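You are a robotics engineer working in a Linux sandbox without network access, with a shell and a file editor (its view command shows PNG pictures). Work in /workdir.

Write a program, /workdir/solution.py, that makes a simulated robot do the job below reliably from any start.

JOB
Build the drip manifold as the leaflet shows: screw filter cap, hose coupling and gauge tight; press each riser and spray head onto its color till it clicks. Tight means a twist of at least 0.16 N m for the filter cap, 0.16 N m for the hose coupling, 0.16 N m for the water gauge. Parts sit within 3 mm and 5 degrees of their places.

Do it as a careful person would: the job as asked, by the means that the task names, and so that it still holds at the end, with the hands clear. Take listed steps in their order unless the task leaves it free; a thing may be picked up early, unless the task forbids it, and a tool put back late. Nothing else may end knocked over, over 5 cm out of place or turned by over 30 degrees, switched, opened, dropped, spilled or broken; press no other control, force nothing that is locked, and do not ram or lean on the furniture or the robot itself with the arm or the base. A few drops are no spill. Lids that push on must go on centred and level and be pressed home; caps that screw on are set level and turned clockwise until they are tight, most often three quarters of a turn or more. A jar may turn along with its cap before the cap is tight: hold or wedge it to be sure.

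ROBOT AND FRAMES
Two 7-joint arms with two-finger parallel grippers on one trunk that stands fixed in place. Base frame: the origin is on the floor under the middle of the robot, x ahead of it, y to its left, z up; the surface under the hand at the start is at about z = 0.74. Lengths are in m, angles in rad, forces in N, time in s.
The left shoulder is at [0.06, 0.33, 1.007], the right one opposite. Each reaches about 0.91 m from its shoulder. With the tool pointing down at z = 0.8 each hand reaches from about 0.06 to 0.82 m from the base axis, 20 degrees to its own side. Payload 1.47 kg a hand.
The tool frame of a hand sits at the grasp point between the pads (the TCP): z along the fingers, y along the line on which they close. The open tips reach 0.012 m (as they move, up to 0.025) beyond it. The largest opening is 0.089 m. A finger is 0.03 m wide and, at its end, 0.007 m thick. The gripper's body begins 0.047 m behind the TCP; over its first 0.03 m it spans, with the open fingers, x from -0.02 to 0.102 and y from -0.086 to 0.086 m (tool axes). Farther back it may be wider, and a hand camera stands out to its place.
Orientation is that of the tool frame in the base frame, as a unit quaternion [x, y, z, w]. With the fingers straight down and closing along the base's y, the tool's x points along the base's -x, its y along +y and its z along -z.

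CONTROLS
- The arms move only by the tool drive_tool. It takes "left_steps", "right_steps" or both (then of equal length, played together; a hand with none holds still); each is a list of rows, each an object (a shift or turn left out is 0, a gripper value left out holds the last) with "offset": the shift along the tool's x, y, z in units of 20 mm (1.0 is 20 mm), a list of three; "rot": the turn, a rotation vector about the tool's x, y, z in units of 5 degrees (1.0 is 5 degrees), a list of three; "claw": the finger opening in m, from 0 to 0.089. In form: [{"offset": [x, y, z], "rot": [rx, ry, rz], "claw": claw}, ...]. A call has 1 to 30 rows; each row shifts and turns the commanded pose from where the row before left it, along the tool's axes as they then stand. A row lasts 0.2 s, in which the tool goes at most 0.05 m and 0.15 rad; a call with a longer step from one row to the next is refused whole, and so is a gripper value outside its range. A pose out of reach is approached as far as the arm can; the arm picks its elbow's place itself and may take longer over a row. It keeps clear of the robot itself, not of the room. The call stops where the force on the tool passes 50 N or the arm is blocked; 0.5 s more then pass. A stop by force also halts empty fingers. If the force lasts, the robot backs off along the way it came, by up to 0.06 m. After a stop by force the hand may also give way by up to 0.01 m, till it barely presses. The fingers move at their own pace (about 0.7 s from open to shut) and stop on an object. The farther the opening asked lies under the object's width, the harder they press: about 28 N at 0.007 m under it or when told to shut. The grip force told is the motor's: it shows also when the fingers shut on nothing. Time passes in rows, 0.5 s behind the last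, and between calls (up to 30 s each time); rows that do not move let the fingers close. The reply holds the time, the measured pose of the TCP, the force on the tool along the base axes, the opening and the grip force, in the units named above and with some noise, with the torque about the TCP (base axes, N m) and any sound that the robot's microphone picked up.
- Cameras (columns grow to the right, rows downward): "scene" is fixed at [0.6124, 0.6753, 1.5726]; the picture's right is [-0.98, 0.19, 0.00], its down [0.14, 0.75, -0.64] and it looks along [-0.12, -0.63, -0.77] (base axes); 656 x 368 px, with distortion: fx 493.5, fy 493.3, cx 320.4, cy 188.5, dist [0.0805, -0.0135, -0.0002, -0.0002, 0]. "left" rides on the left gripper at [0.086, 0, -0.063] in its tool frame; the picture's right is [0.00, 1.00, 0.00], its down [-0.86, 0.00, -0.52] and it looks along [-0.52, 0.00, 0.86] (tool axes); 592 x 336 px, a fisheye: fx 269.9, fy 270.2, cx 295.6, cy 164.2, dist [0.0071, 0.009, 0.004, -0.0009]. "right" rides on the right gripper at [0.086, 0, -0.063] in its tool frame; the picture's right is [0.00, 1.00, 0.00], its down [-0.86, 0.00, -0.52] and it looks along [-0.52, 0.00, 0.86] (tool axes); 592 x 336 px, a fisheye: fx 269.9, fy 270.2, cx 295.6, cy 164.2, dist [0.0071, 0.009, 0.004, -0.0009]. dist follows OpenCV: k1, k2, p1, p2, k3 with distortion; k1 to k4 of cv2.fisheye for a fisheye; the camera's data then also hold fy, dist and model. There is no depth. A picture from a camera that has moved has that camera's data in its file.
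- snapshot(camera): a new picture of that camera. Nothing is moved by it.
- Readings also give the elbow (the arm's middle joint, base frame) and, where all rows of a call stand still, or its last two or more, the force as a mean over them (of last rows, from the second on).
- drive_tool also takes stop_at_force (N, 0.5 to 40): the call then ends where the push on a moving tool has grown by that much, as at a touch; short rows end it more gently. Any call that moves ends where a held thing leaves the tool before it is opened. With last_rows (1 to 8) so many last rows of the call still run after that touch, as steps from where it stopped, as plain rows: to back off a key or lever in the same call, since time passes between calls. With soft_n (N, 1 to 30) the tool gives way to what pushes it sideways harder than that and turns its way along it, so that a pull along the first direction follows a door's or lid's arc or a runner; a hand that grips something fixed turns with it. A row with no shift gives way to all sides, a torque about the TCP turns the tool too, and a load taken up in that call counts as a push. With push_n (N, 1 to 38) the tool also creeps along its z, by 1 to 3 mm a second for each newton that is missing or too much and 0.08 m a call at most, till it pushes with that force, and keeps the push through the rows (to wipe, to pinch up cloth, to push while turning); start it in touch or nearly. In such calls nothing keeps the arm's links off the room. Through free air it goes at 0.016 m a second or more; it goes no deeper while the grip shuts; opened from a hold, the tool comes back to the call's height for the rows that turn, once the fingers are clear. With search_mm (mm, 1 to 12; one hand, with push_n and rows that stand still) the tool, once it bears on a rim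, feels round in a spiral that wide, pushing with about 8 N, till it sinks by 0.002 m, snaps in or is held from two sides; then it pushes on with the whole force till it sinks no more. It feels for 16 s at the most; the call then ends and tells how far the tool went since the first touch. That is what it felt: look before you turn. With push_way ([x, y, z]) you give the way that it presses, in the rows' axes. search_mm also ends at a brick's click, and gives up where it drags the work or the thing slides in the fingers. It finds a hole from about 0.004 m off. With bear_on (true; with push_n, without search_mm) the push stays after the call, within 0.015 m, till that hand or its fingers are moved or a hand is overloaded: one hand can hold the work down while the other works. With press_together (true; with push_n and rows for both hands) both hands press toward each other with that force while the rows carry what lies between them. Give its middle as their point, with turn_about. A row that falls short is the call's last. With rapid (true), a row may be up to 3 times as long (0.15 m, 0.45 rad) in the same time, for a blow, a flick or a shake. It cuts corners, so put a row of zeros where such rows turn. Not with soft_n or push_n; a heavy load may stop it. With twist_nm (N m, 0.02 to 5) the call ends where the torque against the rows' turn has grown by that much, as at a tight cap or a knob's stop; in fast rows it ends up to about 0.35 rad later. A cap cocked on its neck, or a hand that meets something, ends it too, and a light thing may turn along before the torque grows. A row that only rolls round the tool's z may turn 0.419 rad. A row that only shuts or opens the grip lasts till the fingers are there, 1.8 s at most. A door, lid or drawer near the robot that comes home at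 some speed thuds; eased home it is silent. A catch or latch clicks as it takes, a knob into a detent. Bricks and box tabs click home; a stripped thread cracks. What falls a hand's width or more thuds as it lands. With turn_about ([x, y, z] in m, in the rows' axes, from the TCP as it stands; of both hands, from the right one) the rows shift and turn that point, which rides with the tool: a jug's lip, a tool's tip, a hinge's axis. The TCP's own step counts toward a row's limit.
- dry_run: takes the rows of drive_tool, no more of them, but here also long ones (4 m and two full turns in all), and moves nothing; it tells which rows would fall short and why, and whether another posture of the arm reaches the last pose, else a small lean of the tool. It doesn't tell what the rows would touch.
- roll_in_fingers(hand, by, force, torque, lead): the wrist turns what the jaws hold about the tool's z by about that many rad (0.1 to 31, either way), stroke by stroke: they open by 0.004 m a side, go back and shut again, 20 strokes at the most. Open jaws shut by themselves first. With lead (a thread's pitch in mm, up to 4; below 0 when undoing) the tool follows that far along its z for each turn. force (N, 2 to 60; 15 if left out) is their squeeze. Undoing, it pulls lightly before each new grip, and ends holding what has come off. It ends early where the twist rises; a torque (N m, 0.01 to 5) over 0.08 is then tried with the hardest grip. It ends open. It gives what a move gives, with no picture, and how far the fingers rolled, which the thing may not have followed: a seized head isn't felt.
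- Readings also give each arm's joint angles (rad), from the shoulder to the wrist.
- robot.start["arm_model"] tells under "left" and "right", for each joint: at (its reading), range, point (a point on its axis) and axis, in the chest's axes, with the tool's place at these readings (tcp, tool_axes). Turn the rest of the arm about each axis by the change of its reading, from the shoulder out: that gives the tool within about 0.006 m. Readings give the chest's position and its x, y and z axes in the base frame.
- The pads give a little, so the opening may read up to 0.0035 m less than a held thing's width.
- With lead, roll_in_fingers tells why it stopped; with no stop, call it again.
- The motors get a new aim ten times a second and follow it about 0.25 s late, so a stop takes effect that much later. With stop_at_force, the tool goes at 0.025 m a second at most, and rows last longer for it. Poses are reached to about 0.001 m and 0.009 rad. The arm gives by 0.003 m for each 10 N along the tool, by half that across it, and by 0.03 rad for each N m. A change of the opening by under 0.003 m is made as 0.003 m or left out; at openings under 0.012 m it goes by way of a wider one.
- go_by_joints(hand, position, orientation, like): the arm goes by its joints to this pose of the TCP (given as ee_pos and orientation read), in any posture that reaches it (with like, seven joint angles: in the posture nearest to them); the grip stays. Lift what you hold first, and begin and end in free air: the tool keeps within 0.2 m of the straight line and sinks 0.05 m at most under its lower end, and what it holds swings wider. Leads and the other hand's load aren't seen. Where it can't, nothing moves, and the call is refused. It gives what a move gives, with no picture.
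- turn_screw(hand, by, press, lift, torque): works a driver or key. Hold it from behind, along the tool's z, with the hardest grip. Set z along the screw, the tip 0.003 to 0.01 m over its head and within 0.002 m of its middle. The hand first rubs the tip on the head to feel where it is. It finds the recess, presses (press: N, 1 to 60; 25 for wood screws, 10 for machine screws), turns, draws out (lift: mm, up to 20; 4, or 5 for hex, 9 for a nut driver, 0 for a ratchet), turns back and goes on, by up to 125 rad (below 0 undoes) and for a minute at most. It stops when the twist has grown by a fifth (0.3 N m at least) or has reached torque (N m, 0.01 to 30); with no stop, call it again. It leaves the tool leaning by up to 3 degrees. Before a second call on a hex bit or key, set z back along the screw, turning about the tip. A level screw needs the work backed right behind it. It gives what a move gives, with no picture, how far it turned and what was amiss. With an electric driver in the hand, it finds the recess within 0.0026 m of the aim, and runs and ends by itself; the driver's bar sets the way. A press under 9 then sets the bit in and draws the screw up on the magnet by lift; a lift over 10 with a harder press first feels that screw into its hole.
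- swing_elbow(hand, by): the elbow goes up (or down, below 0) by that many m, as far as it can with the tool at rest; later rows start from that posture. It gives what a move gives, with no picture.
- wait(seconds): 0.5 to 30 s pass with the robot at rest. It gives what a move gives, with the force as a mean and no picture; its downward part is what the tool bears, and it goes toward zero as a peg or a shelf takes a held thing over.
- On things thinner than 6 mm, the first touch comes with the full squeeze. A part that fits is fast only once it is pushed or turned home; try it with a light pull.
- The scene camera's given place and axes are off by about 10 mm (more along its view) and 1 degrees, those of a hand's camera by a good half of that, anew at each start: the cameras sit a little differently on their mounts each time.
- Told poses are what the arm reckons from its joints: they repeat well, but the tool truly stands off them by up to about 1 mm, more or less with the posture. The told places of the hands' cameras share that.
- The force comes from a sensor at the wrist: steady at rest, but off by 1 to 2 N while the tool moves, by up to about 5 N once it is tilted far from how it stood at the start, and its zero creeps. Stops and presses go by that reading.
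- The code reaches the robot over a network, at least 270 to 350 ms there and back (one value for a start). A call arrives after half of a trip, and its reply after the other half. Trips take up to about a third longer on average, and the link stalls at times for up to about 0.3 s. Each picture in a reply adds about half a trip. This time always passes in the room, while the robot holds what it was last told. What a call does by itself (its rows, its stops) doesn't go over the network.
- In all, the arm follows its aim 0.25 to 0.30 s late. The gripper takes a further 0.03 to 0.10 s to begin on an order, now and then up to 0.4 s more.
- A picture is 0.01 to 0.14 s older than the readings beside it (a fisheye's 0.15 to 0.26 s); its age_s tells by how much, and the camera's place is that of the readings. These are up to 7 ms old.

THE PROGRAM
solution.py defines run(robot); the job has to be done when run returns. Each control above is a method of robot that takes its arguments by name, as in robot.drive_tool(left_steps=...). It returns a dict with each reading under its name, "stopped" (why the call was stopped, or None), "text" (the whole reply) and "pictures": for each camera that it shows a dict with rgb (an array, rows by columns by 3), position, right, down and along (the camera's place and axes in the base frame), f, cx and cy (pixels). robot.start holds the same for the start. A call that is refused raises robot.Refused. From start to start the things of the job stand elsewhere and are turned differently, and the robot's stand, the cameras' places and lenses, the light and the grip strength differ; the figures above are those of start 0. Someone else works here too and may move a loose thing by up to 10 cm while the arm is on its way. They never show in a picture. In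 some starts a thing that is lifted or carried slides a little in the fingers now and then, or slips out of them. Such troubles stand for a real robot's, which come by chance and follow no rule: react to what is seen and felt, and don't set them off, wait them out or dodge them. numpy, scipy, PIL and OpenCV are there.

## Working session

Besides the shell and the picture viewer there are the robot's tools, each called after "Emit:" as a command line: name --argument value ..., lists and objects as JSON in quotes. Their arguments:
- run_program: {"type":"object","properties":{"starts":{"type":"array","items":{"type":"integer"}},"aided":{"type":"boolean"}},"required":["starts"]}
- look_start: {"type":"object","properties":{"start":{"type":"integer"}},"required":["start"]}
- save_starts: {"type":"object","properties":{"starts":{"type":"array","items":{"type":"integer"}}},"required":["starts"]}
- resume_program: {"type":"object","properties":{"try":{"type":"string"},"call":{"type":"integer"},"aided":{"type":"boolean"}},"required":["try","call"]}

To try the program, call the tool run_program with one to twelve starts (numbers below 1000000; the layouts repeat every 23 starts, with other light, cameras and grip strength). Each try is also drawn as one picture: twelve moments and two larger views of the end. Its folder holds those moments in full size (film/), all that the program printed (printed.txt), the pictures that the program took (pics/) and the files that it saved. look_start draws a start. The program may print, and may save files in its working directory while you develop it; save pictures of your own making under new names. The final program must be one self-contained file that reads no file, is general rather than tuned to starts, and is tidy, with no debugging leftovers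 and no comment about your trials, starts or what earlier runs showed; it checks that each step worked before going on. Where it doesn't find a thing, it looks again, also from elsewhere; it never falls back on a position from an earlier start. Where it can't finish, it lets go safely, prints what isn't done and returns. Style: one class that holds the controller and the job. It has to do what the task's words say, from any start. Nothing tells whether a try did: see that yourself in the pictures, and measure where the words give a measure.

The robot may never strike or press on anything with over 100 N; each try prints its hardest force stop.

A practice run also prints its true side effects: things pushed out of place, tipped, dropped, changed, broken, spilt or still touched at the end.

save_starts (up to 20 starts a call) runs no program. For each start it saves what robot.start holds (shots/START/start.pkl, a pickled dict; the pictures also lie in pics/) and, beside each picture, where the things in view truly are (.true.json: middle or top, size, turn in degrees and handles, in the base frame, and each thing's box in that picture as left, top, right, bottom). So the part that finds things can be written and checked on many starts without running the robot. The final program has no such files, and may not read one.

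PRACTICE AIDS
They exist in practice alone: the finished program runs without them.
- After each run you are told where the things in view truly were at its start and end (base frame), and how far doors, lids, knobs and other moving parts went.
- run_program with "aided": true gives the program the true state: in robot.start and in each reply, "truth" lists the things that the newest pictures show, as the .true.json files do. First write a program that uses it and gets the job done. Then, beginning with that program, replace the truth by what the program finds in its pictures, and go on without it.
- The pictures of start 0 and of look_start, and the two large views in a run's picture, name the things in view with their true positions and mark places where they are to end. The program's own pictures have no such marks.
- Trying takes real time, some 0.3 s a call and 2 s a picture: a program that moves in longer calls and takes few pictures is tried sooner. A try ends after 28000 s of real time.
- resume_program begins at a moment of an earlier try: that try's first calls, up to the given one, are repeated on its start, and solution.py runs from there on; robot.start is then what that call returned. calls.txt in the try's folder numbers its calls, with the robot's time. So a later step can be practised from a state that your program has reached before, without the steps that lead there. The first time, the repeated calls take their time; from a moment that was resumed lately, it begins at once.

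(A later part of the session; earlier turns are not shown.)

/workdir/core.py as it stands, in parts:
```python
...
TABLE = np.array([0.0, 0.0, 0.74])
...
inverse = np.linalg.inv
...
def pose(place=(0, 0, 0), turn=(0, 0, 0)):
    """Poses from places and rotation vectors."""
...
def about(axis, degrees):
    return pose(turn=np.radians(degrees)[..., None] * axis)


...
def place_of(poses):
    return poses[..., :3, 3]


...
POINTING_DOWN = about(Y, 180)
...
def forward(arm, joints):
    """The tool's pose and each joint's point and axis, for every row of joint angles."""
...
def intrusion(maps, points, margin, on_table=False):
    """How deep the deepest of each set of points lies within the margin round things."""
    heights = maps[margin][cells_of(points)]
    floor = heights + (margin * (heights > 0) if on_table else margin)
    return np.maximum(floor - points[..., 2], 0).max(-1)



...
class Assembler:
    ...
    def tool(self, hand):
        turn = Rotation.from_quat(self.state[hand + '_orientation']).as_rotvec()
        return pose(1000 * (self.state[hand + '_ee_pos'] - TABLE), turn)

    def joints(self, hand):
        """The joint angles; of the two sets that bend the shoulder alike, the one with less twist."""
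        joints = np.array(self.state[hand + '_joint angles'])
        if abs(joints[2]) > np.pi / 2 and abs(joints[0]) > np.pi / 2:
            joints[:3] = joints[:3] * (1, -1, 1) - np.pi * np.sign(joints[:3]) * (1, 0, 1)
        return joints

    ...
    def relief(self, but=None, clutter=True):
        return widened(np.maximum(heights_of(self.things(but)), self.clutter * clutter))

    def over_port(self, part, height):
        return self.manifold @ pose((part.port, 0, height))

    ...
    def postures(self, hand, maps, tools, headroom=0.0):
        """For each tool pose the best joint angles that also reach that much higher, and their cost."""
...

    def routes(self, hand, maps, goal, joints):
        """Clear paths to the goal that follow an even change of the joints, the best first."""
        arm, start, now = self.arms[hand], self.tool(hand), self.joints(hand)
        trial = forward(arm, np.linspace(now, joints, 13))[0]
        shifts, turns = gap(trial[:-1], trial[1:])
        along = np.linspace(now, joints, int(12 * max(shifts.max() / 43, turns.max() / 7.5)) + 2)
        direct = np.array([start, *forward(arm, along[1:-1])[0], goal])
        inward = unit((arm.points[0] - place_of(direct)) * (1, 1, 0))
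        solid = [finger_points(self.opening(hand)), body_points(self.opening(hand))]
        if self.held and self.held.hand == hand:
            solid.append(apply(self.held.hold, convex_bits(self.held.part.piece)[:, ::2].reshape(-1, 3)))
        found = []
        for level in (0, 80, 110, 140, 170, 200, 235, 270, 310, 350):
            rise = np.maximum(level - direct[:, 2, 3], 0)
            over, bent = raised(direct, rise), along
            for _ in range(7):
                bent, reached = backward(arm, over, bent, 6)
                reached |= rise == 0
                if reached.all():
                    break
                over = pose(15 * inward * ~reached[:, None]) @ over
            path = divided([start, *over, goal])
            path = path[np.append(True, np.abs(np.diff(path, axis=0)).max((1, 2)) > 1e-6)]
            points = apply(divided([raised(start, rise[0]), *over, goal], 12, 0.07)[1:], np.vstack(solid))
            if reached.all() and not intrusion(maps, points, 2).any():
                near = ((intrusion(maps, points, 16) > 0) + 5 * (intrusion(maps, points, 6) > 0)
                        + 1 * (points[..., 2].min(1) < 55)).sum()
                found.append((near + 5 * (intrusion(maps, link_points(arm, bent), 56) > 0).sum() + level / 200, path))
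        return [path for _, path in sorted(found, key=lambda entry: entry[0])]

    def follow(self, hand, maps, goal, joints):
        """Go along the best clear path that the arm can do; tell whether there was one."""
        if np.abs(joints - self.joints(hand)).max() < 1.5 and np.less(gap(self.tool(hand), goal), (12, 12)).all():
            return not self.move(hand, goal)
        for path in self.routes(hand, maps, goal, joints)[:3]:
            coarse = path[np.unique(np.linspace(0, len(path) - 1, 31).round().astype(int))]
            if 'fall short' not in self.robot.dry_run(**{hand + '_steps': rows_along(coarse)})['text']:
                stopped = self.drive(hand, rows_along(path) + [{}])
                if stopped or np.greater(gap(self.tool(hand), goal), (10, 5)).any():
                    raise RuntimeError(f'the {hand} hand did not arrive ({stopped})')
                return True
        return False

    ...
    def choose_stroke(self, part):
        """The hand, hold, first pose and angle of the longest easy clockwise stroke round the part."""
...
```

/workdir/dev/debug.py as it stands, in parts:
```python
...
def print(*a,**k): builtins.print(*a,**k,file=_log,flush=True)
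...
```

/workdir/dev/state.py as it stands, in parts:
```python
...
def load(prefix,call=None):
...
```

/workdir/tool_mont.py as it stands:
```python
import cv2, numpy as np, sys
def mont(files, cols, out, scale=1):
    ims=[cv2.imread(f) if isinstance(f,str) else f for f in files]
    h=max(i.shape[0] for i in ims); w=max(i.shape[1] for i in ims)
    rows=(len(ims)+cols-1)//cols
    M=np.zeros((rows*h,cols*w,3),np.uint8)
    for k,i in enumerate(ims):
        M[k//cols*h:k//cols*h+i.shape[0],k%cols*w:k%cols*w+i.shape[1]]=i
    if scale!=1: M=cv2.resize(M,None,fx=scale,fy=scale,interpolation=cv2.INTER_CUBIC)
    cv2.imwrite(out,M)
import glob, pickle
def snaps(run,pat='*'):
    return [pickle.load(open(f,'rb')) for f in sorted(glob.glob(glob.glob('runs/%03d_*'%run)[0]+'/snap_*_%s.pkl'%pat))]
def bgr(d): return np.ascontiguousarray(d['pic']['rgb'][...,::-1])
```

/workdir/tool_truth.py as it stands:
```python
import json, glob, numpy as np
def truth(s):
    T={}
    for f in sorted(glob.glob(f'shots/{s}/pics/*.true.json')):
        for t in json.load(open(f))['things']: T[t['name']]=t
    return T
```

```bash
cd /workdir && grep "^[0-9]* l " runs/027_start47/log.txt | tail -4 | sed -E 's/ T \[[^]]*\]//; s/ +/ /g' | cut -c1-170; cat >> dev/state.py <<'E'
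def set_joints(A,hand,q,opening=None):
    A.state=dict(A.state); t=forward(A.arms[hand],np.array([q],float))[0][0]
    A.state[hand+'_joint angles']=np.array(q); A.state[hand+'_ee_pos']=place_of(t)/1000+TABLE; A.state[hand+'_orientation']=Rotation.from_matrix(t[:3,:3]).as_quat()
    if opening is not None: A.state[hand+'_width']=opening/1000
    return t
def why_routes(A,hand,maps,goal,joints):
    import inspect
    src=open('core.py').read(); i=src.index('    def routes('); j=src.index('    def follow(')
    import textwrap; code=textwrap.dedent(src[i:j]).replace("        if reached.all() and not intrusion","        print(level,'unreached',np.flatnonzero(~reached),'of',len(reached),'hit',np.flatnonzero(intrusion(maps,points,2))[[0,-1]] if intrusion(maps,points,2).any() else '',len(points),intrusion(maps,points,2).max().round())\n        if reached.all() and not intrusion")
    g=dict(globals()); exec(code,g); return g['routes'](A,hand,maps,goal,joints)
E
cat > v/a.py <<'E'
exec(open('dev/state.py').read())
A=load('027_start19',274); t=set_joints(A,'right',[1.82,1.88,-1.4,2.27,-0.11,-0.17,2.02],23.3); print(t)
hand='right'; shoulder, maps = A.arms[hand].points[0], A.relief(clutter=False)
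goal = pose((shoulder[0] + 230, 1.45 * shoulder[1], 330)) @ about(Z, 90 * np.sign(shoulder[1])) @ POINTING_DOWN
joints = A.postures(hand, maps, goal[None])[0][0]; print(joints)
print(len(why_routes(A,hand,maps,goal,joints)))
E
./py v/a.py
```

```text
135 l 1 t 259.1 [555.4 -82.2 32.3] F [0.3 0.2 0.2] w 30.0 q 1.742 
137 l 4 t 261.3 [554.9 -81.2 87.3] F [0.6 0.2 0. ] w 0.0 q 1.843 ['stopped in row 4 (left hand): the held thing left the tool; the commanded pose is now the measured one'
138 l 3 t 262.7 [554.7 -81.5 127.2] F [0.4 0.1 0. ] w 0.0 q 1.916 
140 l 30 t 270.1 [291.1 479.1 330. ] F [ 0. -0.1 -0.1] w 0.0 q [ 0.53 -0.99 -0.63 2.3 -0.52 1.71 -1.5 ] 
[[   0.01   -0.31    0.95  637.57]
 [   0.01   -0.95   -0.31 -148.58]
 [   1.      0.01   -0.    133.3 ]
 [   0.      0.      0.      1.  ]]
[-0.57 -0.7  -0.    2.35 -0.    1.5  -2.14]
0 unreached [] of 42 hit [ 1 68] 98 123.0
80 unreached [4 5 6 7 8] of 42 hit [ 1 49] 106 53.0
110 unreached [2 3 4 5 6 7] of 42 hit [ 1 44] 104 23.0
140 unreached [0 1 2 3 4 5 6 7] of 42 hit  104 0.0
170 unreached [0 1 2 3 4 5 6] of 42 hit  103 0.0
200 unreached [0 1 2 3 4 5 6] of 42 hit  105 0.0
235 unreached [0 2 3 4 5] of 42 hit  104 0.0
270 unreached [0 1 2 3 4 5] of 42 hit  106 0.0
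310 unreached [1 2 3 4] of 42 hit  105 0.0
350 unreached [0 1 2 3 4] of 42 hit  108 0.0
0
```

```bash
cd /workdir && cat > v/a.py <<'E'
exec(open('dev/state.py').read())
A=load('027_start47',165); t=set_joints(A,'left',[0.53,-0.99,-0.63,2.3,-0.52,1.71,-1.5],0); set_joints(A,'right',[0.44,-0.5,-0.7,2.2,-0.38,1.38,-1.19],41)
part=A.P['hose coupling']; s=A.choose_stroke(part); goal=A.over_port(part,part.seat+25)@s.spin@inverse(s.hold); print(s.hand,s.joints,goal)
print(len(why_routes(A,'left',A.relief(),goal,s.joints)))
E
./py v/a.py
```

```text
left [ 0.77  0.95 -0.68  1.08  0.57  1.28  2.6 ] [[ -0.77   0.64  -0.   682.39]
 [  0.64   0.77   0.    63.98]
 [  0.     0.    -1.   122.32]
 [  0.     0.     0.     1.  ]]
0 unreached [] of 35 hit [74 76] 77 14.0
80 unreached [] of 35 hit [74 76] 77 14.0
110 unreached [] of 35 hit [74 76] 77 14.0
140 unreached [] of 35 hit [75 76] 77 14.0
170 unreached [] of 35 hit [75 76] 77 14.0
200 unreached [] of 35 hit [77 78] 79 14.0
235 unreached [] of 35 hit [78 79] 80 14.0
270 unreached [] of 35 hit [80 81] 82 14.0
310 unreached [] of 35 hit [83 84] 85 14.0
350 unreached [] of 35 hit [87 88] 89 14.0
0
```

```bash
cd /workdir && W=200 ./lg 027_start20 657 726 | grep -v "refit\|saf" | cut -c1-175; W=200 ./lg 027_start20 612 624
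```

```text
657 l 4 t 1218.9 [627.4 -144.3 211.3] F [0.6 0.4 0.2] w 0.0
== green spray head loose call 657 t 1218.9 cpu 49
 pick right width 16.6 11 slant 85 direct True clutter True z [-0.09 -0.01 -1.] [0.01 -0.07 0.01 2.53 -0.01 0.77 -0.1]
659 l 25 t 1225.5 [290.3 478.5 330.4] F [0.7 0.3 0.4] w 0.0 q [-0.2 -0.73 -0.25 2.34 -0.17 1.52 -1.95] 
661 r 13 t 1229.5 [423.1 -324.2 92.3] F [0.3 0. 0.4] w 0.0 q [-0.07 -0.06 0.09 2.52 -0.01 0.77 -0.1] 
662 r 1 t 1231.1 [423.2 -324.5 92.4] F [0.3 -0.1 0.4] w 28.0
663 TRUE man [631. -67.] -90.0 TRUE part [425. -321. 8.] 9.0 90
 confirm 0.82 [426.44 -321.78 8.3] moved [0.23 1.15 -0.] axis [0.99 0.17 0.] 1.0
665 TRUE man [631. -67.] -90.0 TRUE part [425. -321. 8.] 9.0 90
 confirm 0.85 [426.52 -322.3 8.3] moved [0.08 -0.52 0.] axis [0.99 0.17 0.] 1.0
667 r 1 t 1238.6 [423.5 -321.7 27.5] F [0.3 0.2 0.4] w 16.8
668 TRUE man [631. -67.] -90.0 TRUE part [426. -321. 9.] 63.0 90
669 r 4 t 1241.0 [423.1 -321.8 82.4] F [0.1 0.1 0.2] w 16.8
== green spray head held call 669 t 1241.0 cpu 50
 place [436. -120. 8.3] [0.87 0.5 0.] z [-0.08 -0.05 -1.]
671 r 7 t 1244.9 [432.5 -120.2 90.6] F [0.4 0.1 0.1] w 16.8
672 r 3 t 1246.4 [432.7 -121.9 39.] F [0.3 0.2 0.3] w 16.8
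674 r 1 t 1250.0 [434. -121.1 27.2] F [0.3 0.2 0.2] w 28.0
675 r 5 t 1251.9 [433.7 -120.8 87.5] F [0.1 0.4 0.] w 28.0
== green spray head loose call 675 t 1251.9 cpu 51
 pick left width 16.6 11 slant -85 direct True clutter True z [-0.08 -0.04 -1.] [0.84 0.54 0.01 1.69 0.1 0.93 -1.83]
677 r 15 t 1256.5 [288.6 -478.8 328.] F [0.3 0.1 0.4] w 28.0 q [-0.1 -0.76 -0.32 2.35 -0.21 1.53 -1.89] 
679 l 23 t 1262.6 [433.9 -120.7 93.5] F [0.7 0.4 0.2] w 0.0 q [0.57 0.57 0.34 1.69 -0.12 0.93 -1.69] 
680 l 1 t 1264.2 [433.6 -120.8 93.2] F [0.6 0.4 0.1] w 28.0
681 TRUE man [631. -67.] -90.0 TRUE part [435. -118. 8.] 120.0 90
 confirm 0.76 [433.04 -119.54 8.3] moved [-2.96 0.46 -0.] axis [0.87 0.5 0.] 1.0
683 TRUE man [631. -67.] -90.0 TRUE part [435. -118. 8.] 120.0 90
 confirm 0.75 [432.95 -119.24 8.3] moved [-0.09 0.3 -0.] axis [0.87 0.49 0.] 1.0
685 l 1 t 1271.6 [431.2 -119.8 28.8] F [0.5 0.7 0.5] w 16.4
686 TRUE man [631. -67.] -90.0 TRUE part [435. -118. 8.] 120.0 90
687 l 4 t 1273.9 [430.9 -120.2 83.8] F [0.7 0.5 0.3] w 16.4
== green spray head held call 687 t 1273.9 cpu 52
689 l 20 t 1279.3 [609.7 -182.2 178.5] F [0.3 0.5 0.3] w 16.4 q [1.1 0.82 -0.17 1.49 -1.85 1. -0.74] 
690 TRUE man [631. -67.] -90.0 TRUE part [632. -182. 182.] 163.0 0
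 hold [0.55 0.26 0.41 0.33] [0. -0.22 0.] 0.0 true-old [-2.76 0.48 1.83] tilt 0 0
692 l 29 t 1287.3 [635.6 -68.4 256.9] F [0.5 0.4 0.1] w 16.4 q [0.56 0.78 0.16 0.87 -0.22 1.37 0.7] 
693 TRUE man [631. -67.] -90.0 TRUE part [635. -68. 237.] -106.0 95
== green spray head held call 693 t 1287.3 cpu 52
 place [512. -196. 8.3] [-0.87 0.5 0.] z [0.08 -0.04 -1.]
695 l 10 t 1292.9 [515.7 -197.6 90.4] F [0.6 0.5 0.] w 16.4 q [0.71 0.9 0.26 1.15 -0.28 1.04 0.48] 
696 l 3 t 1294.4 [514.2 -197.1 40.3] F [0.6 0.4 0.1] w 16.4
698 l 1 t 1297.9 [513.7 -198.1 28.8] F [0.6 0.3 0.2] w 27.6
699 l 5 t 1299.8 [513.7 -198.3 88.7] F [0.7 0.3 0.1] w 27.6
== green spray head loose call 699 t 1299.8 cpu 54
 pick left width 16.6 11 slant -80 direct True clutter True z [0.15 -0.09 -0.98] [0.71 0.82 0.25 1.29 -0.31 0.9 0.51]
700 l 2 t 1301.3 [515.2 -197.6 94.3] F [0.8 0.3 0.1] w 27.6
701 TRUE man [631. -67.] -90.0 TRUE part [513. -195. 8.] -119.0 90
 confirm 0.74 [512.03 -197.09 8.3] moved [0.03 -1.09 -0.] axis [-0.87 0.49 0.] 1.0
703 TRUE man [631. -67.] -90.0 TRUE part [513. -195. 8.] -119.0 90
 confirm 0.80 [512.05 -196.9 8.3] moved [0.02 0.19 -0.] axis [-0.87 0.49 0.] 1.0
705 l 1 t 1308.8 [515.6 -198.2 29.8] F [0.6 0.5 0.3] w 16.4
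706 TRUE man [631. -67.] -90.0 TRUE part [513. -195. 8.] -119.0 90
707 l 4 t 1311.1 [516.3 -198.8 84.9] F [0.7 0.3 0.1] w 16.4
== green spray head held call 707 t 1311.1 cpu 54
709 l 27 t 1317.9 [610.8 -182.4 177.8] F [0.2 0.5 0.4] w 16.4 q [1.06 0.8 -0.13 1.48 -1.77 0.94 -0.83] 
710 TRUE man [631. -67.] -90.0 TRUE part [632. -182. 183.] 166.0 1
 hold [0.67 0.28 0.27 0.29] [0. -0.26 0.] -0.0 true-old [-2.91 0.43 0.92] tilt 0 1
712 l 26 t 1325.3 [636.3 -69.8 258.6] F [0.8 0.5 0.1] w 16.4 q [0.52 0.75 0.2 0.93 -0.21 1.31 0.44] 
713 TRUE man [631. -67.] -90.0 TRUE part [633. -68. 237.] -104.0 90
== green spray head held call 713 t 1325.3 cpu 55
715 l 26 t 1332.8 [610.3 -181.6 177.1] F [0.2 0.5 0.2] w 16.4 q [1.06 0.79 -0.14 1.49 -1.78 0.93 -0.83] 
716 TRUE man [631. -67.] -90.0 TRUE part [632. -181. 182.] 166.0 0
 hold [0.67 0.24 0.26 0.28] [0. -0.01 0.] -0.0 true-old [-2.28 1.13 1.06] tilt 0 0
718 l 27 t 1340.5 [635.7 -69.5 258.6] F [0.8 0.4 0.] w 16.4 q [0.52 0.75 0.21 0.94 -0.21 1.31 0.43] 
719 TRUE man [631. -67.] -90.0 TRUE part [632. -68. 237.] -104.0 90
== green spray head held call 719 t 1340.5 cpu 55
721 l 26 t 1347.9 [610.5 -181.8 177.2] F [0.3 0.5 0.2] w 16.4 q [1.09 0.8 -0.18 1.48 -1.76 0.92 -0.83] 
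722 TRUE man [631. -67.] -90.0 TRUE part [632. -181. 182.] 166.0 0
 hold [0.68 0.27 0.28 0.3] [0. 0.02 0.] -0.0 true-old [-2.38 1.2 0.76] tilt 0 0
724 l 26 t 1355.3 [636.8 -69.7 258.3] F [0.6 0.7 0.] w 16.4 q [0.55 0.77 0.16 0.9 -0.19 1.33 0.43] 
725 TRUE man [631. -67.] -90.0 TRUE part [632. -68. 237.] -102.0 89
== green spray head held call 725 t 1355.3 cpu 56
612 TRUE man [631. -67.] -90.0 TRUE part [631. -106. 126.] 162.0 1
 refit 0.67 [-0.54 3.18 0. 0.14] at [632.08 -67.64] -90.17
613 r 1 t 1144.4 [629.2 -108.9 195.6] F [0.3 0.2 0.3] w 0.0
614 r 5 {'saf': 4} t 1146.9 [632. -106.9 162.] F [0.1 0. 0.7] w 0.0
615 r 2 t 1148.3 [632.2 -106.9 161.1] F [-0.3 0. 3.6] w 0.0
616 r 2 t 1149.7 [632.2 -106.6 160.1] F [-0.5 -0.3 6.3] w 0.0
617 r 2 t 1151.0 [632.6 -106.2 159.8] F [-1.2 0. 9.5] w 0.0
618 r 2 t 1152.4 [631.6 -107.5 159.1] F [-1.6 -0.8 12.] w 0.0
619 r 2 t 1153.7 [631.2 -107.4 158.4] F [-1. -0.4 14.5] w 0.0
620 r 2 t 1155.0 [631.7 -107.3 157.8] F [-2.3 -0.9 18.] w 0.0
621 r 2 t 1156.3 [631.8 -107.1 157.3] F [-2.8 -1.2 21.4] w 0.0
622 r 2 t 1157.8 [631.2 -108.1 153.6] F [0.2 0. 1.6] w 0.0 q -2.295 ['heard: snap', 'stopped in row 2 (right hand): the force on the tool passed its limit at 50 N (the readings are from after the stop
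623 r 4 t 1159.5 [631.4 -108. 212.2] F [0.1 0.4 0.6] w 0.0
== yellow spray head loose call 623 t 1159.5 cpu 47
 pick left width 16.6 11 slant 90 direct True clutter True z [0. -0. -1.] [1.02 0.44 -0.35 1.89 0.2 0.84 0.1]
```

```bash
cd /workdir && wc -l src/* && cat src/a_geometry.py
```

```text
  182 src/a_geometry.py
  160 src/b2_parts.py
   78 src/b_shapes.py
  276 src/c_vision.py
  229 src/d_finding.py
  356 src/e_motion.py
  404 src/f_job.py
 1685 total
"""Build the drip manifold with two arms and their hand cameras.

Lengths are in mm, along the robot's base axes, with z = 0 on the table top. Poses are 4 x 4
matrices, often stacked. A part's own z is its axis, starting at the end that goes on first.
"""
from types import SimpleNamespace as Record

import cv2
import numpy as np
from scipy.spatial.transform import Rotation

HANDS = ('left', 'right')
TABLE = np.array([0.0, 0.0, 0.74])
X, Y, Z = np.eye(3)
inverse = np.linalg.inv


# ---------------------------------------------------------------- geometry

def pose(place=(0, 0, 0), turn=(0, 0, 0)):
    """Poses from places and rotation vectors."""
    place, turn = np.broadcast_arrays(np.asarray(place, float), np.asarray(turn, float))
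    result = np.tile(np.eye(4), place.shape[:-1] + (1, 1))
    turned = Rotation.from_rotvec(turn.reshape(-1, 3).copy()).as_matrix()
    result[..., :3, :3] = turned.reshape(place.shape + (3,))
    result[..., :3, 3] = place
    return result


def about(axis, degrees):
    return pose(turn=np.radians(degrees)[..., None] * axis)


def raised(poses, by):
    return pose(np.asarray(by, float)[..., None] * Z) @ poses


def apply(poses, points):
    return points @ np.swapaxes(poses[..., :3, :3], -1, -2) + poses[..., None, :3, 3]


def place_of(poses):
    return poses[..., :3, 3]


def turn_of(poses):
    turns = Rotation.from_matrix(poses[..., :3, :3].reshape(-1, 3, 3)).as_rotvec()
    return turns.reshape(poses.shape[:-2] + (3,))


def length(vectors):
    return np.sqrt(np.einsum('...i,...i', vectors, vectors))


def unit(vectors):
    return vectors / (length(vectors)[..., None] + 1e-12)


def grid(*axes):
    """Every combination of the given values, one in each row."""
    return np.stack(np.meshgrid(*axes, indexing='ij'), -1).reshape(-1, len(axes)).astype(float)


def gap(one, other):
    """The distance between two poses, and the angle between them in degrees."""
    move = inverse(one) @ other
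    return length(place_of(move)), np.degrees(length(turn_of(move)))


def stood_on(at, place):
    """The pose moved to the place and set upright by the shortest turn."""
    axis = at[:3, 2]
    return pose(place, unit(np.cross(axis, Z)) * np.arccos(min(axis[2], 1))) @ pose(-place_of(at)) @ at


def divided(poses, step=45.0, angle=0.135):
    """The same path with its steps cut short enough, each a straight line and an even turn."""
    path = [poses[0]]
    for begin, end in zip(poses, poses[1:]):
        move = inverse(begin) @ end
        shift, turn = place_of(move), turn_of(move)
        count = int(np.ceil(max(length(shift) / step, length(turn) / angle, 1e-6)))
        shares = np.arange(1, count + 1)[:, None] / count
        path.extend(begin @ pose(shares * shift, shares * turn))


def rows_along(path):
    """The rows of drive_tool that lead through these poses."""
    moves = inverse(path[:-1]) @ path[1:]
    return [{'offset': (shift / 20).tolist(), 'rot': (np.degrees(turn) / 5).tolist()}
            for shift, turn in zip(place_of(moves), turn_of(moves))]


# ---------------------------------------------------------------- the arm and its hand

POINTING_DOWN = about(Y, 180)
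CAMERA = pose((86, 0, -62.8)) @ about(Y, -31.17) @ about(Z, 90)
OPEN = 89.0


def arm_from(start, hand):
    """The arm's joints as twists, from the model that the robot gives."""
    model = start['arm_model'][hand]
    chest = pose(1000 * (start['chest position'] - TABLE))
    chest[:3, :3] = np.transpose(start['chest axes'])
    points = apply(chest, 1000 * np.array(model['point']))
    axes = unit(model['axis'] @ chest[:3, :3].T)
    twists = np.zeros((7, 4, 4))
    twists[:, :3, :3] = np.cross(np.eye(3), axes[:, None])
    twists[:, :3, 3] = np.cross(points, axes)
    turn = Rotation.from_matrix(np.transpose(model['tool_axes'])).as_rotvec()
    low, high = np.transpose(model['range'])
    return Record(at=np.array(model['at']), low=low, high=high, points=points, axes=axes,
                  twists=twists, tool=chest @ pose(1000 * np.array(model['tcp']), turn))


def forward(arm, joints):
    """The tool's pose and each joint's point and axis, for every row of joint angles."""
    link, points, axes = np.eye(4), [], []
    for k, twist in enumerate(arm.twists):
        angle = (joints[:, k] - arm.at[k])[:, None, None]
        link = link @ (np.eye(4) + np.sin(angle) * twist + (1 - np.cos(angle)) * (twist @ twist))
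        points.append(link[:, :3, :3] @ arm.points[k] + place_of(link))
        axes.append(link[:, :3, :3] @ arm.axes[k])
    return link @ arm.tool, np.stack(points, 1), np.stack(axes, 1)


def backward(arm, goals, seeds, rounds=18):
    """Joint angles near the seeds that reach the goals, and whether they do so with room left."""
    joints = np.array(np.broadcast_to(seeds, (len(goals), 7)))
    low, high = arm.low + 0.12, arm.high - 0.12
    low[3], low[5], high[3], high[5] = 0.55, 0.2, 2.7, 2.6
    for _ in range(rounds):
        tools, points, axes = forward(arm, joints)
        way = tools[:, :3, 2]
        miss = np.hstack([place_of(goals) - place_of(tools), 200 * (goals[:, :3, 2] - way)])
        effect = np.concatenate([np.cross(axes, place_of(tools)[:, None] - points),
                                 200 * np.cross(axes, way[:, None])], 2)[:, :6]
        pull = np.linalg.solve(np.swapaxes(effect, 1, 2) @ effect + 150 * np.eye(6), miss[..., None])
        step = (effect @ pull)[..., 0]
        step *= np.minimum(1, 0.5 / (np.abs(step).max(1, keepdims=True) + 1e-9))
        joints[:, :6] = np.clip(joints[:, :6] + step, low[:6], high[:6])
    tools = forward(arm, joints)[0]
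    across = np.einsum('ni,nij->nj', goals[:, :3, 0], tools[:, :3, :2])
    joints[:, 6] += np.arctan2(across[:, 1], across[:, 0]) * np.sign(arm.axes[6] @ arm.tool[:3, 2])
    return joints, (length(miss) < 1) & (low[6] < joints[:, 6]) & (joints[:, 6] < high[6])


def fingertip(opening):
    """How far the fingertips reach beyond the tool's origin."""
    return np.interp(opening, (0, 16, 30, 45, 60, OPEN), (24.2, 25.3, 25.2, 23.7, 21, 12.6))


def skin(low, high, step):
    """Points over the faces of a box, no farther apart than the step."""
    points = grid(*(np.linspace(a, b, int(np.ceil((b - a) / step)) + 1) for a, b in zip(low, high)))
    return points[((points == low) | (points == high)).any(1)]


def finger_points(opening):
    inner, tip = opening / 2, fingertip(opening)
    finger = np.vstack([skin((-15, inner, tip - 9), (15, inner + 7, tip), 10),
                        skin((-15, inner, -4), (15, inner + 14, tip - 10), 11)])
    return np.vstack([finger, finger * (1, -1, 1), skin((-15, -inner - 18, -35), (15, inner + 18, -14), 11)])


def body_points(opening):
    knuckle = min(opening / 2 + 52, 87)
    return np.vstack([skin(low, high, 19) for low, high in (
        ((-9, -knuckle, -70), (9, knuckle, -34)), ((-27, -54, -60), (27, 54, -45)),
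        ((-33, -55, -160), (33, 55, -70)), ((-58, -19, -118), (-45, 19, -80)),
        ((45, -15, -115), (64, 15, -100)), ((74, -15, -96), (112, 15, -64)))])


def link_points(arm, joints):
    """Middles of balls that cover the wrist and the forearm."""
    tools, points, _ = forward(arm, joints)
    shares = np.linspace(0, 1, 7)[:, None]
    forearm = points[:, None, 3] * shares + points[:, None, 4] * (1 - shares)
    return np.concatenate([apply(tools, grid((0,), (0,), (-185, -245))), forearm], 1)
```

```bash
cd /workdir && cat src/b_shapes.py src/b2_parts.py
```

```text
# ---------------------------------------------------------------- the things of the job

def lathe(*corners, at=np.eye(4)):
    """A turned piece: corners (height, radius, paint of the face that follows) about its z."""
    profile = np.array([corner[:2] for corner in corners], float)
    middle = (profile[:, 0].min() + profile[:, 0].max()) / 2
    return Record(pose=at, profile=profile, paints=[corner[2] for corner in corners[:-1]],
                  middle=np.array([0, 0, middle, 1]), size=length(profile - (middle, 0)).max())


def box(low, high, paint='unknown', at=np.eye(4)):
    bounds = np.array([low, high], float)
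    return Record(pose=at, profile=None, bounds=bounds, paints=[paint],
                  middle=np.append(bounds.mean(0), 1), size=length(bounds[1] - bounds[0]) / 2)


def moved(shape, by):
    return [Record(**{**vars(piece), 'pose': by @ piece.pose}) for piece in shape]


def convex_bits(piece):
    """The corners of convex bodies that make up the piece."""
    if piece.profile is None:
        across, along, up = piece.bounds.T
        levels = np.linspace(*up, int((up[1] - up[0]) / 8) + 2)
        rings = np.array([grid(across, along, (level,)) for level in levels])
    else:
        circle = about(Z, np.arange(0, 360, 22.5))[:, :3, 0]
        rings = piece.profile[:, None, 1:] * circle + piece.profile[:, None, :1] * Z
    return apply(piece.pose, np.concatenate([rings[:-1], rings[1:]], 1))


# ---------------------------------------------------------------- the height map

CELL = 2.0
MAP_CORNER = np.array([100.0, -700.0])
MAP_SIZE = (500, 700)


def cells_of(points):
    cells = np.rint((points[..., :2] - MAP_CORNER) / CELL).astype(int)
    return np.clip(cells[..., 0], 0, MAP_SIZE[0] - 1), np.clip(cells[..., 1], 0, MAP_SIZE[1] - 1)


def heights_of(shape):
    """The shape seen from above, as the height of its top in every cell of the map."""
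    heights = np.zeros(MAP_SIZE, np.int16)
    bits = [bit for piece in shape for bit in convex_bits(piece)]
    for bit in sorted(bits, key=lambda bit: bit[:, 2].max()):
        hull = cv2.convexHull(np.stack(cells_of(bit)[::-1], 1).astype(np.int32))
        cv2.fillConvexPoly(heights, hull, int(round(bit[:, 2].max())))
    return heights


def widened(heights):
    """Copies of the map with everything on it grown by some margins."""
    maps = {0: heights}
    for k in range(1, 41):
        heights = cv2.dilate(heights, cv2.getStructuringElement(
            cv2.MORPH_CROSS if k % 2 else cv2.MORPH_RECT, (3, 3)))
        if k * CELL in (2, 6, 16, 56, 80):
            maps[k * CELL] = heights
    return maps


def intrusion(maps, points, margin, on_table=False):
    """How deep the deepest of each set of points lies within the margin round things."""
    heights = maps[margin][cells_of(points)]
    floor = heights + (margin * (heights > 0) if on_table else margin)
    return np.maximum(floor - points[..., 2], 0).max(-1)



def nearness(maps, points, least, liked, on_table=False):
    """A cost that grows as points come nearer to things than is liked, and is inf within the least margin."""
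    cost = np.minimum(intrusion(maps, points, liked, on_table) / (liked - least), 1.5)
    return np.where(intrusion(maps, points, least, on_table) > 0, np.inf, cost)


# ---------------------------------------------------------------- the kit

COLOURS = ('red', 'yellow', 'green', 'blue')
INLET, HOUSING, GAUGE_PORT = -150, -85, -15
SOCKETS = dict(zip(COLOURS, (40, 77, 114, 151)))
RISER_LENGTHS = dict(zip(COLOURS, (66, 81, 96, 111)))
RISER_FOOT = 50
MANIFOLD = [
    box((-179.6, -44.8, 0), (179.6, 44.8, 18), 'board'),
    lathe((-169, 0, 'grey'), (-169, 15.5, 'grey'), (-134.5, 15.5, 'grey'), (-134.5, 13.5, 'grey'),
          (164.5, 13.5, 'grey'), (164.5, 15.7, 'grey'), (174.5, 15.7, 'grey'), (174.5, 0),
          at=pose(31.4 * Z) @ about(Y, 90)),
    lathe((31, 14, 'grey'), (60, 14, 'grey'), (60, 9.7, 'grey'), (72, 9.7, 'grey'), (72, 0),
          at=pose(INLET * X)),
    lathe((18, 20.9, 'black'), (69, 20.9, 'black'), (69, 16, 'black'), (79.5, 16, 'black'), (79.5, 0),
          at=pose(HOUSING * X)),
    lathe((31, 10.8, 'grey'), (64, 10.8, 'grey'), (64, 0), at=pose(GAUGE_PORT * X)),
    *(box((x - 15.6, -42, 18), (x + 15.6, -22.2, 18.3), colour) for colour, x in SOCKETS.items()),
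    *(lathe((31, 10.3, 'grey'), (56.5, 10.3, colour), (61.1, 10.3, colour), (61.1, 6.3, colour),
            (59.9, 6.3, 'grey'), (RISER_FOOT, 6.3, 'grey'), (RISER_FOOT, 0), at=pose(x * X))
      for colour, x in SOCKETS.items()),
]
GAUGE_BLOCK = box((-25, -25, 0), (25, 25, 17), 'pale wood')
SCREEN = lathe((0, 0, 'unknown'), (0, 12.9, 'rust'), (6, 12.9, 'unknown'), (21, 12.9, 'rust'),
               (24.6, 12.9, 'unknown'), (39, 12.9, 'rust'), (44.3, 12.9, 'unknown'), (46, 11.5, 'rust'), (46, 0))
FAR_SCREEN = lathe((0, 0, 'unknown'), (0, 12.9, 'orange'), (6, 12.9, 'unknown'), (39, 12.9, 'orange'),
                   (44.3, 12.9, 'orange'), (46, 11.5, 'orange'), (46, 0))
CAP = lathe((0, 0, 'dark'), (0, 21.5, 'dark'), (25.4, 21.5, 'dark'), (28, 19.5, 'dark'), (28, 0))
COUPLING = lathe((0, 0, 'brass'), (0, 15, 'brass'), (14, 15, 'brass'), (14, 12.5, 'brass'),
                 (17, 12.5, 'brass'), (17, 8.7, 'brass'), (28.5, 8.7, 'brass'), (28.5, 7.5, 'brass'),
                 (33, 7.5, 'dark'), (35, 7.5, 'brass'), (40, 7.5, 'brass'), (40, 0))
STEM = (0, 0, 'gold'), (0, 5, 'gold'), (11, 5, 'gold'), (11, 8.4, 'gold'), (18, 8.4, 'steel'), (18, 19, 'unknown')
GAUGE = lathe(*STEM, (20, 21, 'unknown'), (36.5, 21, 'slate'), (37.9, 19.2, 'bright'), (37.9, 1.7, 'dark'), (37.9, 0))
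FAR_GAUGE = lathe(*STEM, (20, 21, 'unknown'), (38, 19.8, 'white'), (38, 0))


def riser_shape(top, colour):
    return lathe((0, 0, 'unknown'), (0, 3.6, 'unknown'), (2.2, 5.6, 'dark'), (12.2, 5.6, colour),
                 (12.2, 7.9, colour), (13, 8.8, colour), (27.3, 8.8, colour), (28.1, 7.9, colour),
                 (28.1, 6.25, 'dark'), (top - 8.6, 6.25, 'dark'), (top - 8.6, 4, colour),
                 (top - 1.2, 4, colour), (top, 2.8, colour), (top, 0))


def head_shape(colour, groove):
    return lathe((9, 0, 'dark'), (9, 4, 'dark'), (1.5, 4, colour), (0, 5.5, colour), (0, 8.3, colour),
                 (13.4, 8.3, colour), (14.7, 6.7, groove), (14.7, 2.3, 'dark'), (17.5, 2.3, groove),
                 (20.3, 8, colour), (20.8, 8, colour), (20.8, 0))


def resting(piece, tilt, floor=0.0):
    """The piece's pose when it lies at this tilt with its middle over the origin."""
    lying = about(Y, tilt) @ pose(-piece.middle[:3])
    return raised(lying, floor - apply(lying, convex_bits(piece).reshape(-1, 3))[:, 2].min())


def new_part(name, piece, paint, spot, tilts, floor=0.0, pitch=0.0, from_afar=None, shading=None, toppled=None,
             **figures):
    """A part of the kit.

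    It rests at one of the tilts (upright on this floor) and is found by a paint round a spot of its
    axis, or by another paint, spot and radius when toppled. It is gripped over a span of its axis where
    it has a width, no lower than lowest. It goes onto a port: its foot meets the rim, is set down to its seat,
    and ends at home.
    """
    top, radius = piece.profile.max(0)
    return Record(name=name, piece=piece, from_afar=from_afar or piece, shading=shading, paint=paint, spot=spot,
                  marks=[toppled if toppled and tilt else (paint, spot, radius) for tilt in tilts],
                  rests=np.array([resting(piece, tilt, 0 if tilt else floor) for tilt in tilts]),
                  top=top, radius=radius, pitch=pitch, state='lost', at=None, turned=0.0, **figures)


def kit():
    """The parts, in the leaflet's order."""
    parts = [
        new_part('filter screen', SCREEN, 'orange', 45, (0, 90), span=(36, 46), width=25.6, lowest=36.5,
                 port=HOUSING, rim=80, seat=46, home=46, from_afar=FAR_SCREEN),
        new_part('filter cap', CAP, 'slate', 27, (0,), span=(7, 28), width=44, lowest=6,
                 port=HOUSING, rim=80, seat=78, home=70, pitch=2),
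        new_part('hose coupling', COUPLING, 'brass', 12, (104, 0), span=(0, 14), width=30, lowest=-7,
                 port=INLET, rim=73, seat=71, home=62, pitch=2),
        new_part('water gauge', GAUGE, 'white', 38, (0, 51, 90, 180), span=(21, 38), width=42, lowest=4,
                 port=GAUGE_PORT, rim=64, seat=60, home=54, pitch=1.5, from_afar=FAR_GAUGE, toppled=('gold', 10, 8)),
    ]
    near = {colour: 'gold' if colour == 'yellow' else colour for colour in COLOURS}
    for colour, top in RISER_LENGTHS.items():
        parts.append(new_part(colour + ' riser', riser_shape(top, near[colour]), colour, 20,
                              (0, 90 + np.degrees(3.1 / (top - 36))), floor=7,
                              span=(top - 36, top - 9), width=12.5, lowest=30,
                              port=SOCKETS[colour], rim=61.5, seat=RISER_FOOT + 2, home=RISER_FOOT,
                              from_afar=riser_shape(top, colour)))
    for colour, top in RISER_LENGTHS.items():
        rim = RISER_FOOT + top
        parts.append(new_part(colour + ' spray head', head_shape(near[colour], near[colour]), colour, 10,
                              (90, 0, 180), span=(0, 13), width=16.6, lowest=-30,
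                              port=SOCKETS[colour], rim=rim, seat=rim - 3.5, home=rim - 9,
                              from_afar=head_shape(colour, colour), shading=head_shape(colour, 'dark')))
    return parts


def middle_of(part, at):
    return place_of(at @ pose(part.top / 2 * Z))


def floor_under(part, at):
    return apply(at, convex_bits(part.piece).reshape(-1, 3))[:, 2].min()


def hold_of(part, slant, along, depth):
    """The part's pose in the tool's axes when the point that far along it lies this deep in the fingers."""
    inside = pose((fingertip(part.width) - np.asarray(depth))[..., None] * Z)
    return inside @ about(Y, 180 - slant) @ pose(-np.asarray(along)[..., None] * Z)


def holds_for(part, rest):
    """The best hold at each slant for the part where it rests like this, and the cost of each."""
    tip, (low, high) = fingertip(part.width), part.span
    lying, floor = abs(rest[2, 2]) < 0.9, floor_under(part, rest)
    choices = grid(np.arange(low - 10, high + 10, 1.0), np.arange(0, 16, 0.5))
    holds, costs = [], []
    for slant in np.outer((-1, 1), np.arange(40, 101, 5)).flat if lying else np.arange(-30, 31, 10):
        trial = hold_of(part, slant, *choices.T)
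        line = apply(trial, np.linspace(low, high, 14)[:, None] * Z)
        inside = np.clip(np.minimum(15 - np.abs(line[..., 0]), tip - line[..., 2]) / 5, 0, 1)
        middle = (line * inside[..., None]).sum(1) / (inside.sum(1)[:, None] + 1e-9)
        cost = (4 * (1 - inside.mean(1)) + 0.05 * np.abs(middle[:, 0]) + 0.01 * np.abs(tip - middle[:, 2] - 12)
                + (0 if lying else abs(slant) / 15))
        pads = apply(inverse(trial), grid((-15, 15), (0,), (tip, tip - 30)))
        floors = [apply(rest @ about(Z, spin), pads)[..., 2].min(1) for spin in (0, 180)]
        cost[(pads[..., 2].min(1) < part.lowest) | (np.maximum(*floors) < floor + 1.3) | (line[:, -1, 2] < -20)] = np.inf
        if cost.min() < 2.5 or not lying:
            holds.append(trial[cost.argmin()])
            costs.append(cost.min())
    return np.array(holds), np.array(costs)


def makeshift_holds(part):
    """Widths, holds and costs of pinches that will do for moving a part: across it, or from end to end.

    A part that stands on its head is best taken askew, so that it can be laid on its side.
    """
    across, ends = about(Y, np.arange(0, 360, 15))[:, None], about(X, (-90, 90))[:, None]
    kinds = [(part.width, across, np.linspace(*part.span, 5)[1:-1])]
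    if abs(part.at[2, 2]) < 0.3 and part.top < OPEN - 7:
        kinds.append((part.top, ends, [part.top / 2]))
    if 'riser' in part.name:
        kinds.append((2 * part.radius, across, [part.spot]))
    shift, depth = grid((-10, -5, 0, 5, 10), (3, 5, 7, 11)).T
    for width, turns, alongs in kinds:
        inside = pose(np.outer(shift, X) + np.outer(fingertip(width) - depth, Z))
        holds = inside[:, None] @ (turns @ pose(-np.outer(alongs, Z))).reshape(-1, 4, 4)
        askew = 20 * np.abs(holds[..., 2, 2] - 0.7) * (part.at[2, 2] < -0.9)
        yield width, holds.reshape(-1, 4, 4), ((np.abs(shift) / 8 + 6 / depth)[:, None] + askew).ravel()


def turning_hold(part, slant):
    """The deepest hold at this slant that stays above the port, with the axis through the pads."""
    depth, angle = 12, np.radians(slant)
    return hold_of(part, slant, max(part.span[0] - 1, 1) + depth * np.cos(angle) + 15 * abs(np.sin(angle)), depth)
```

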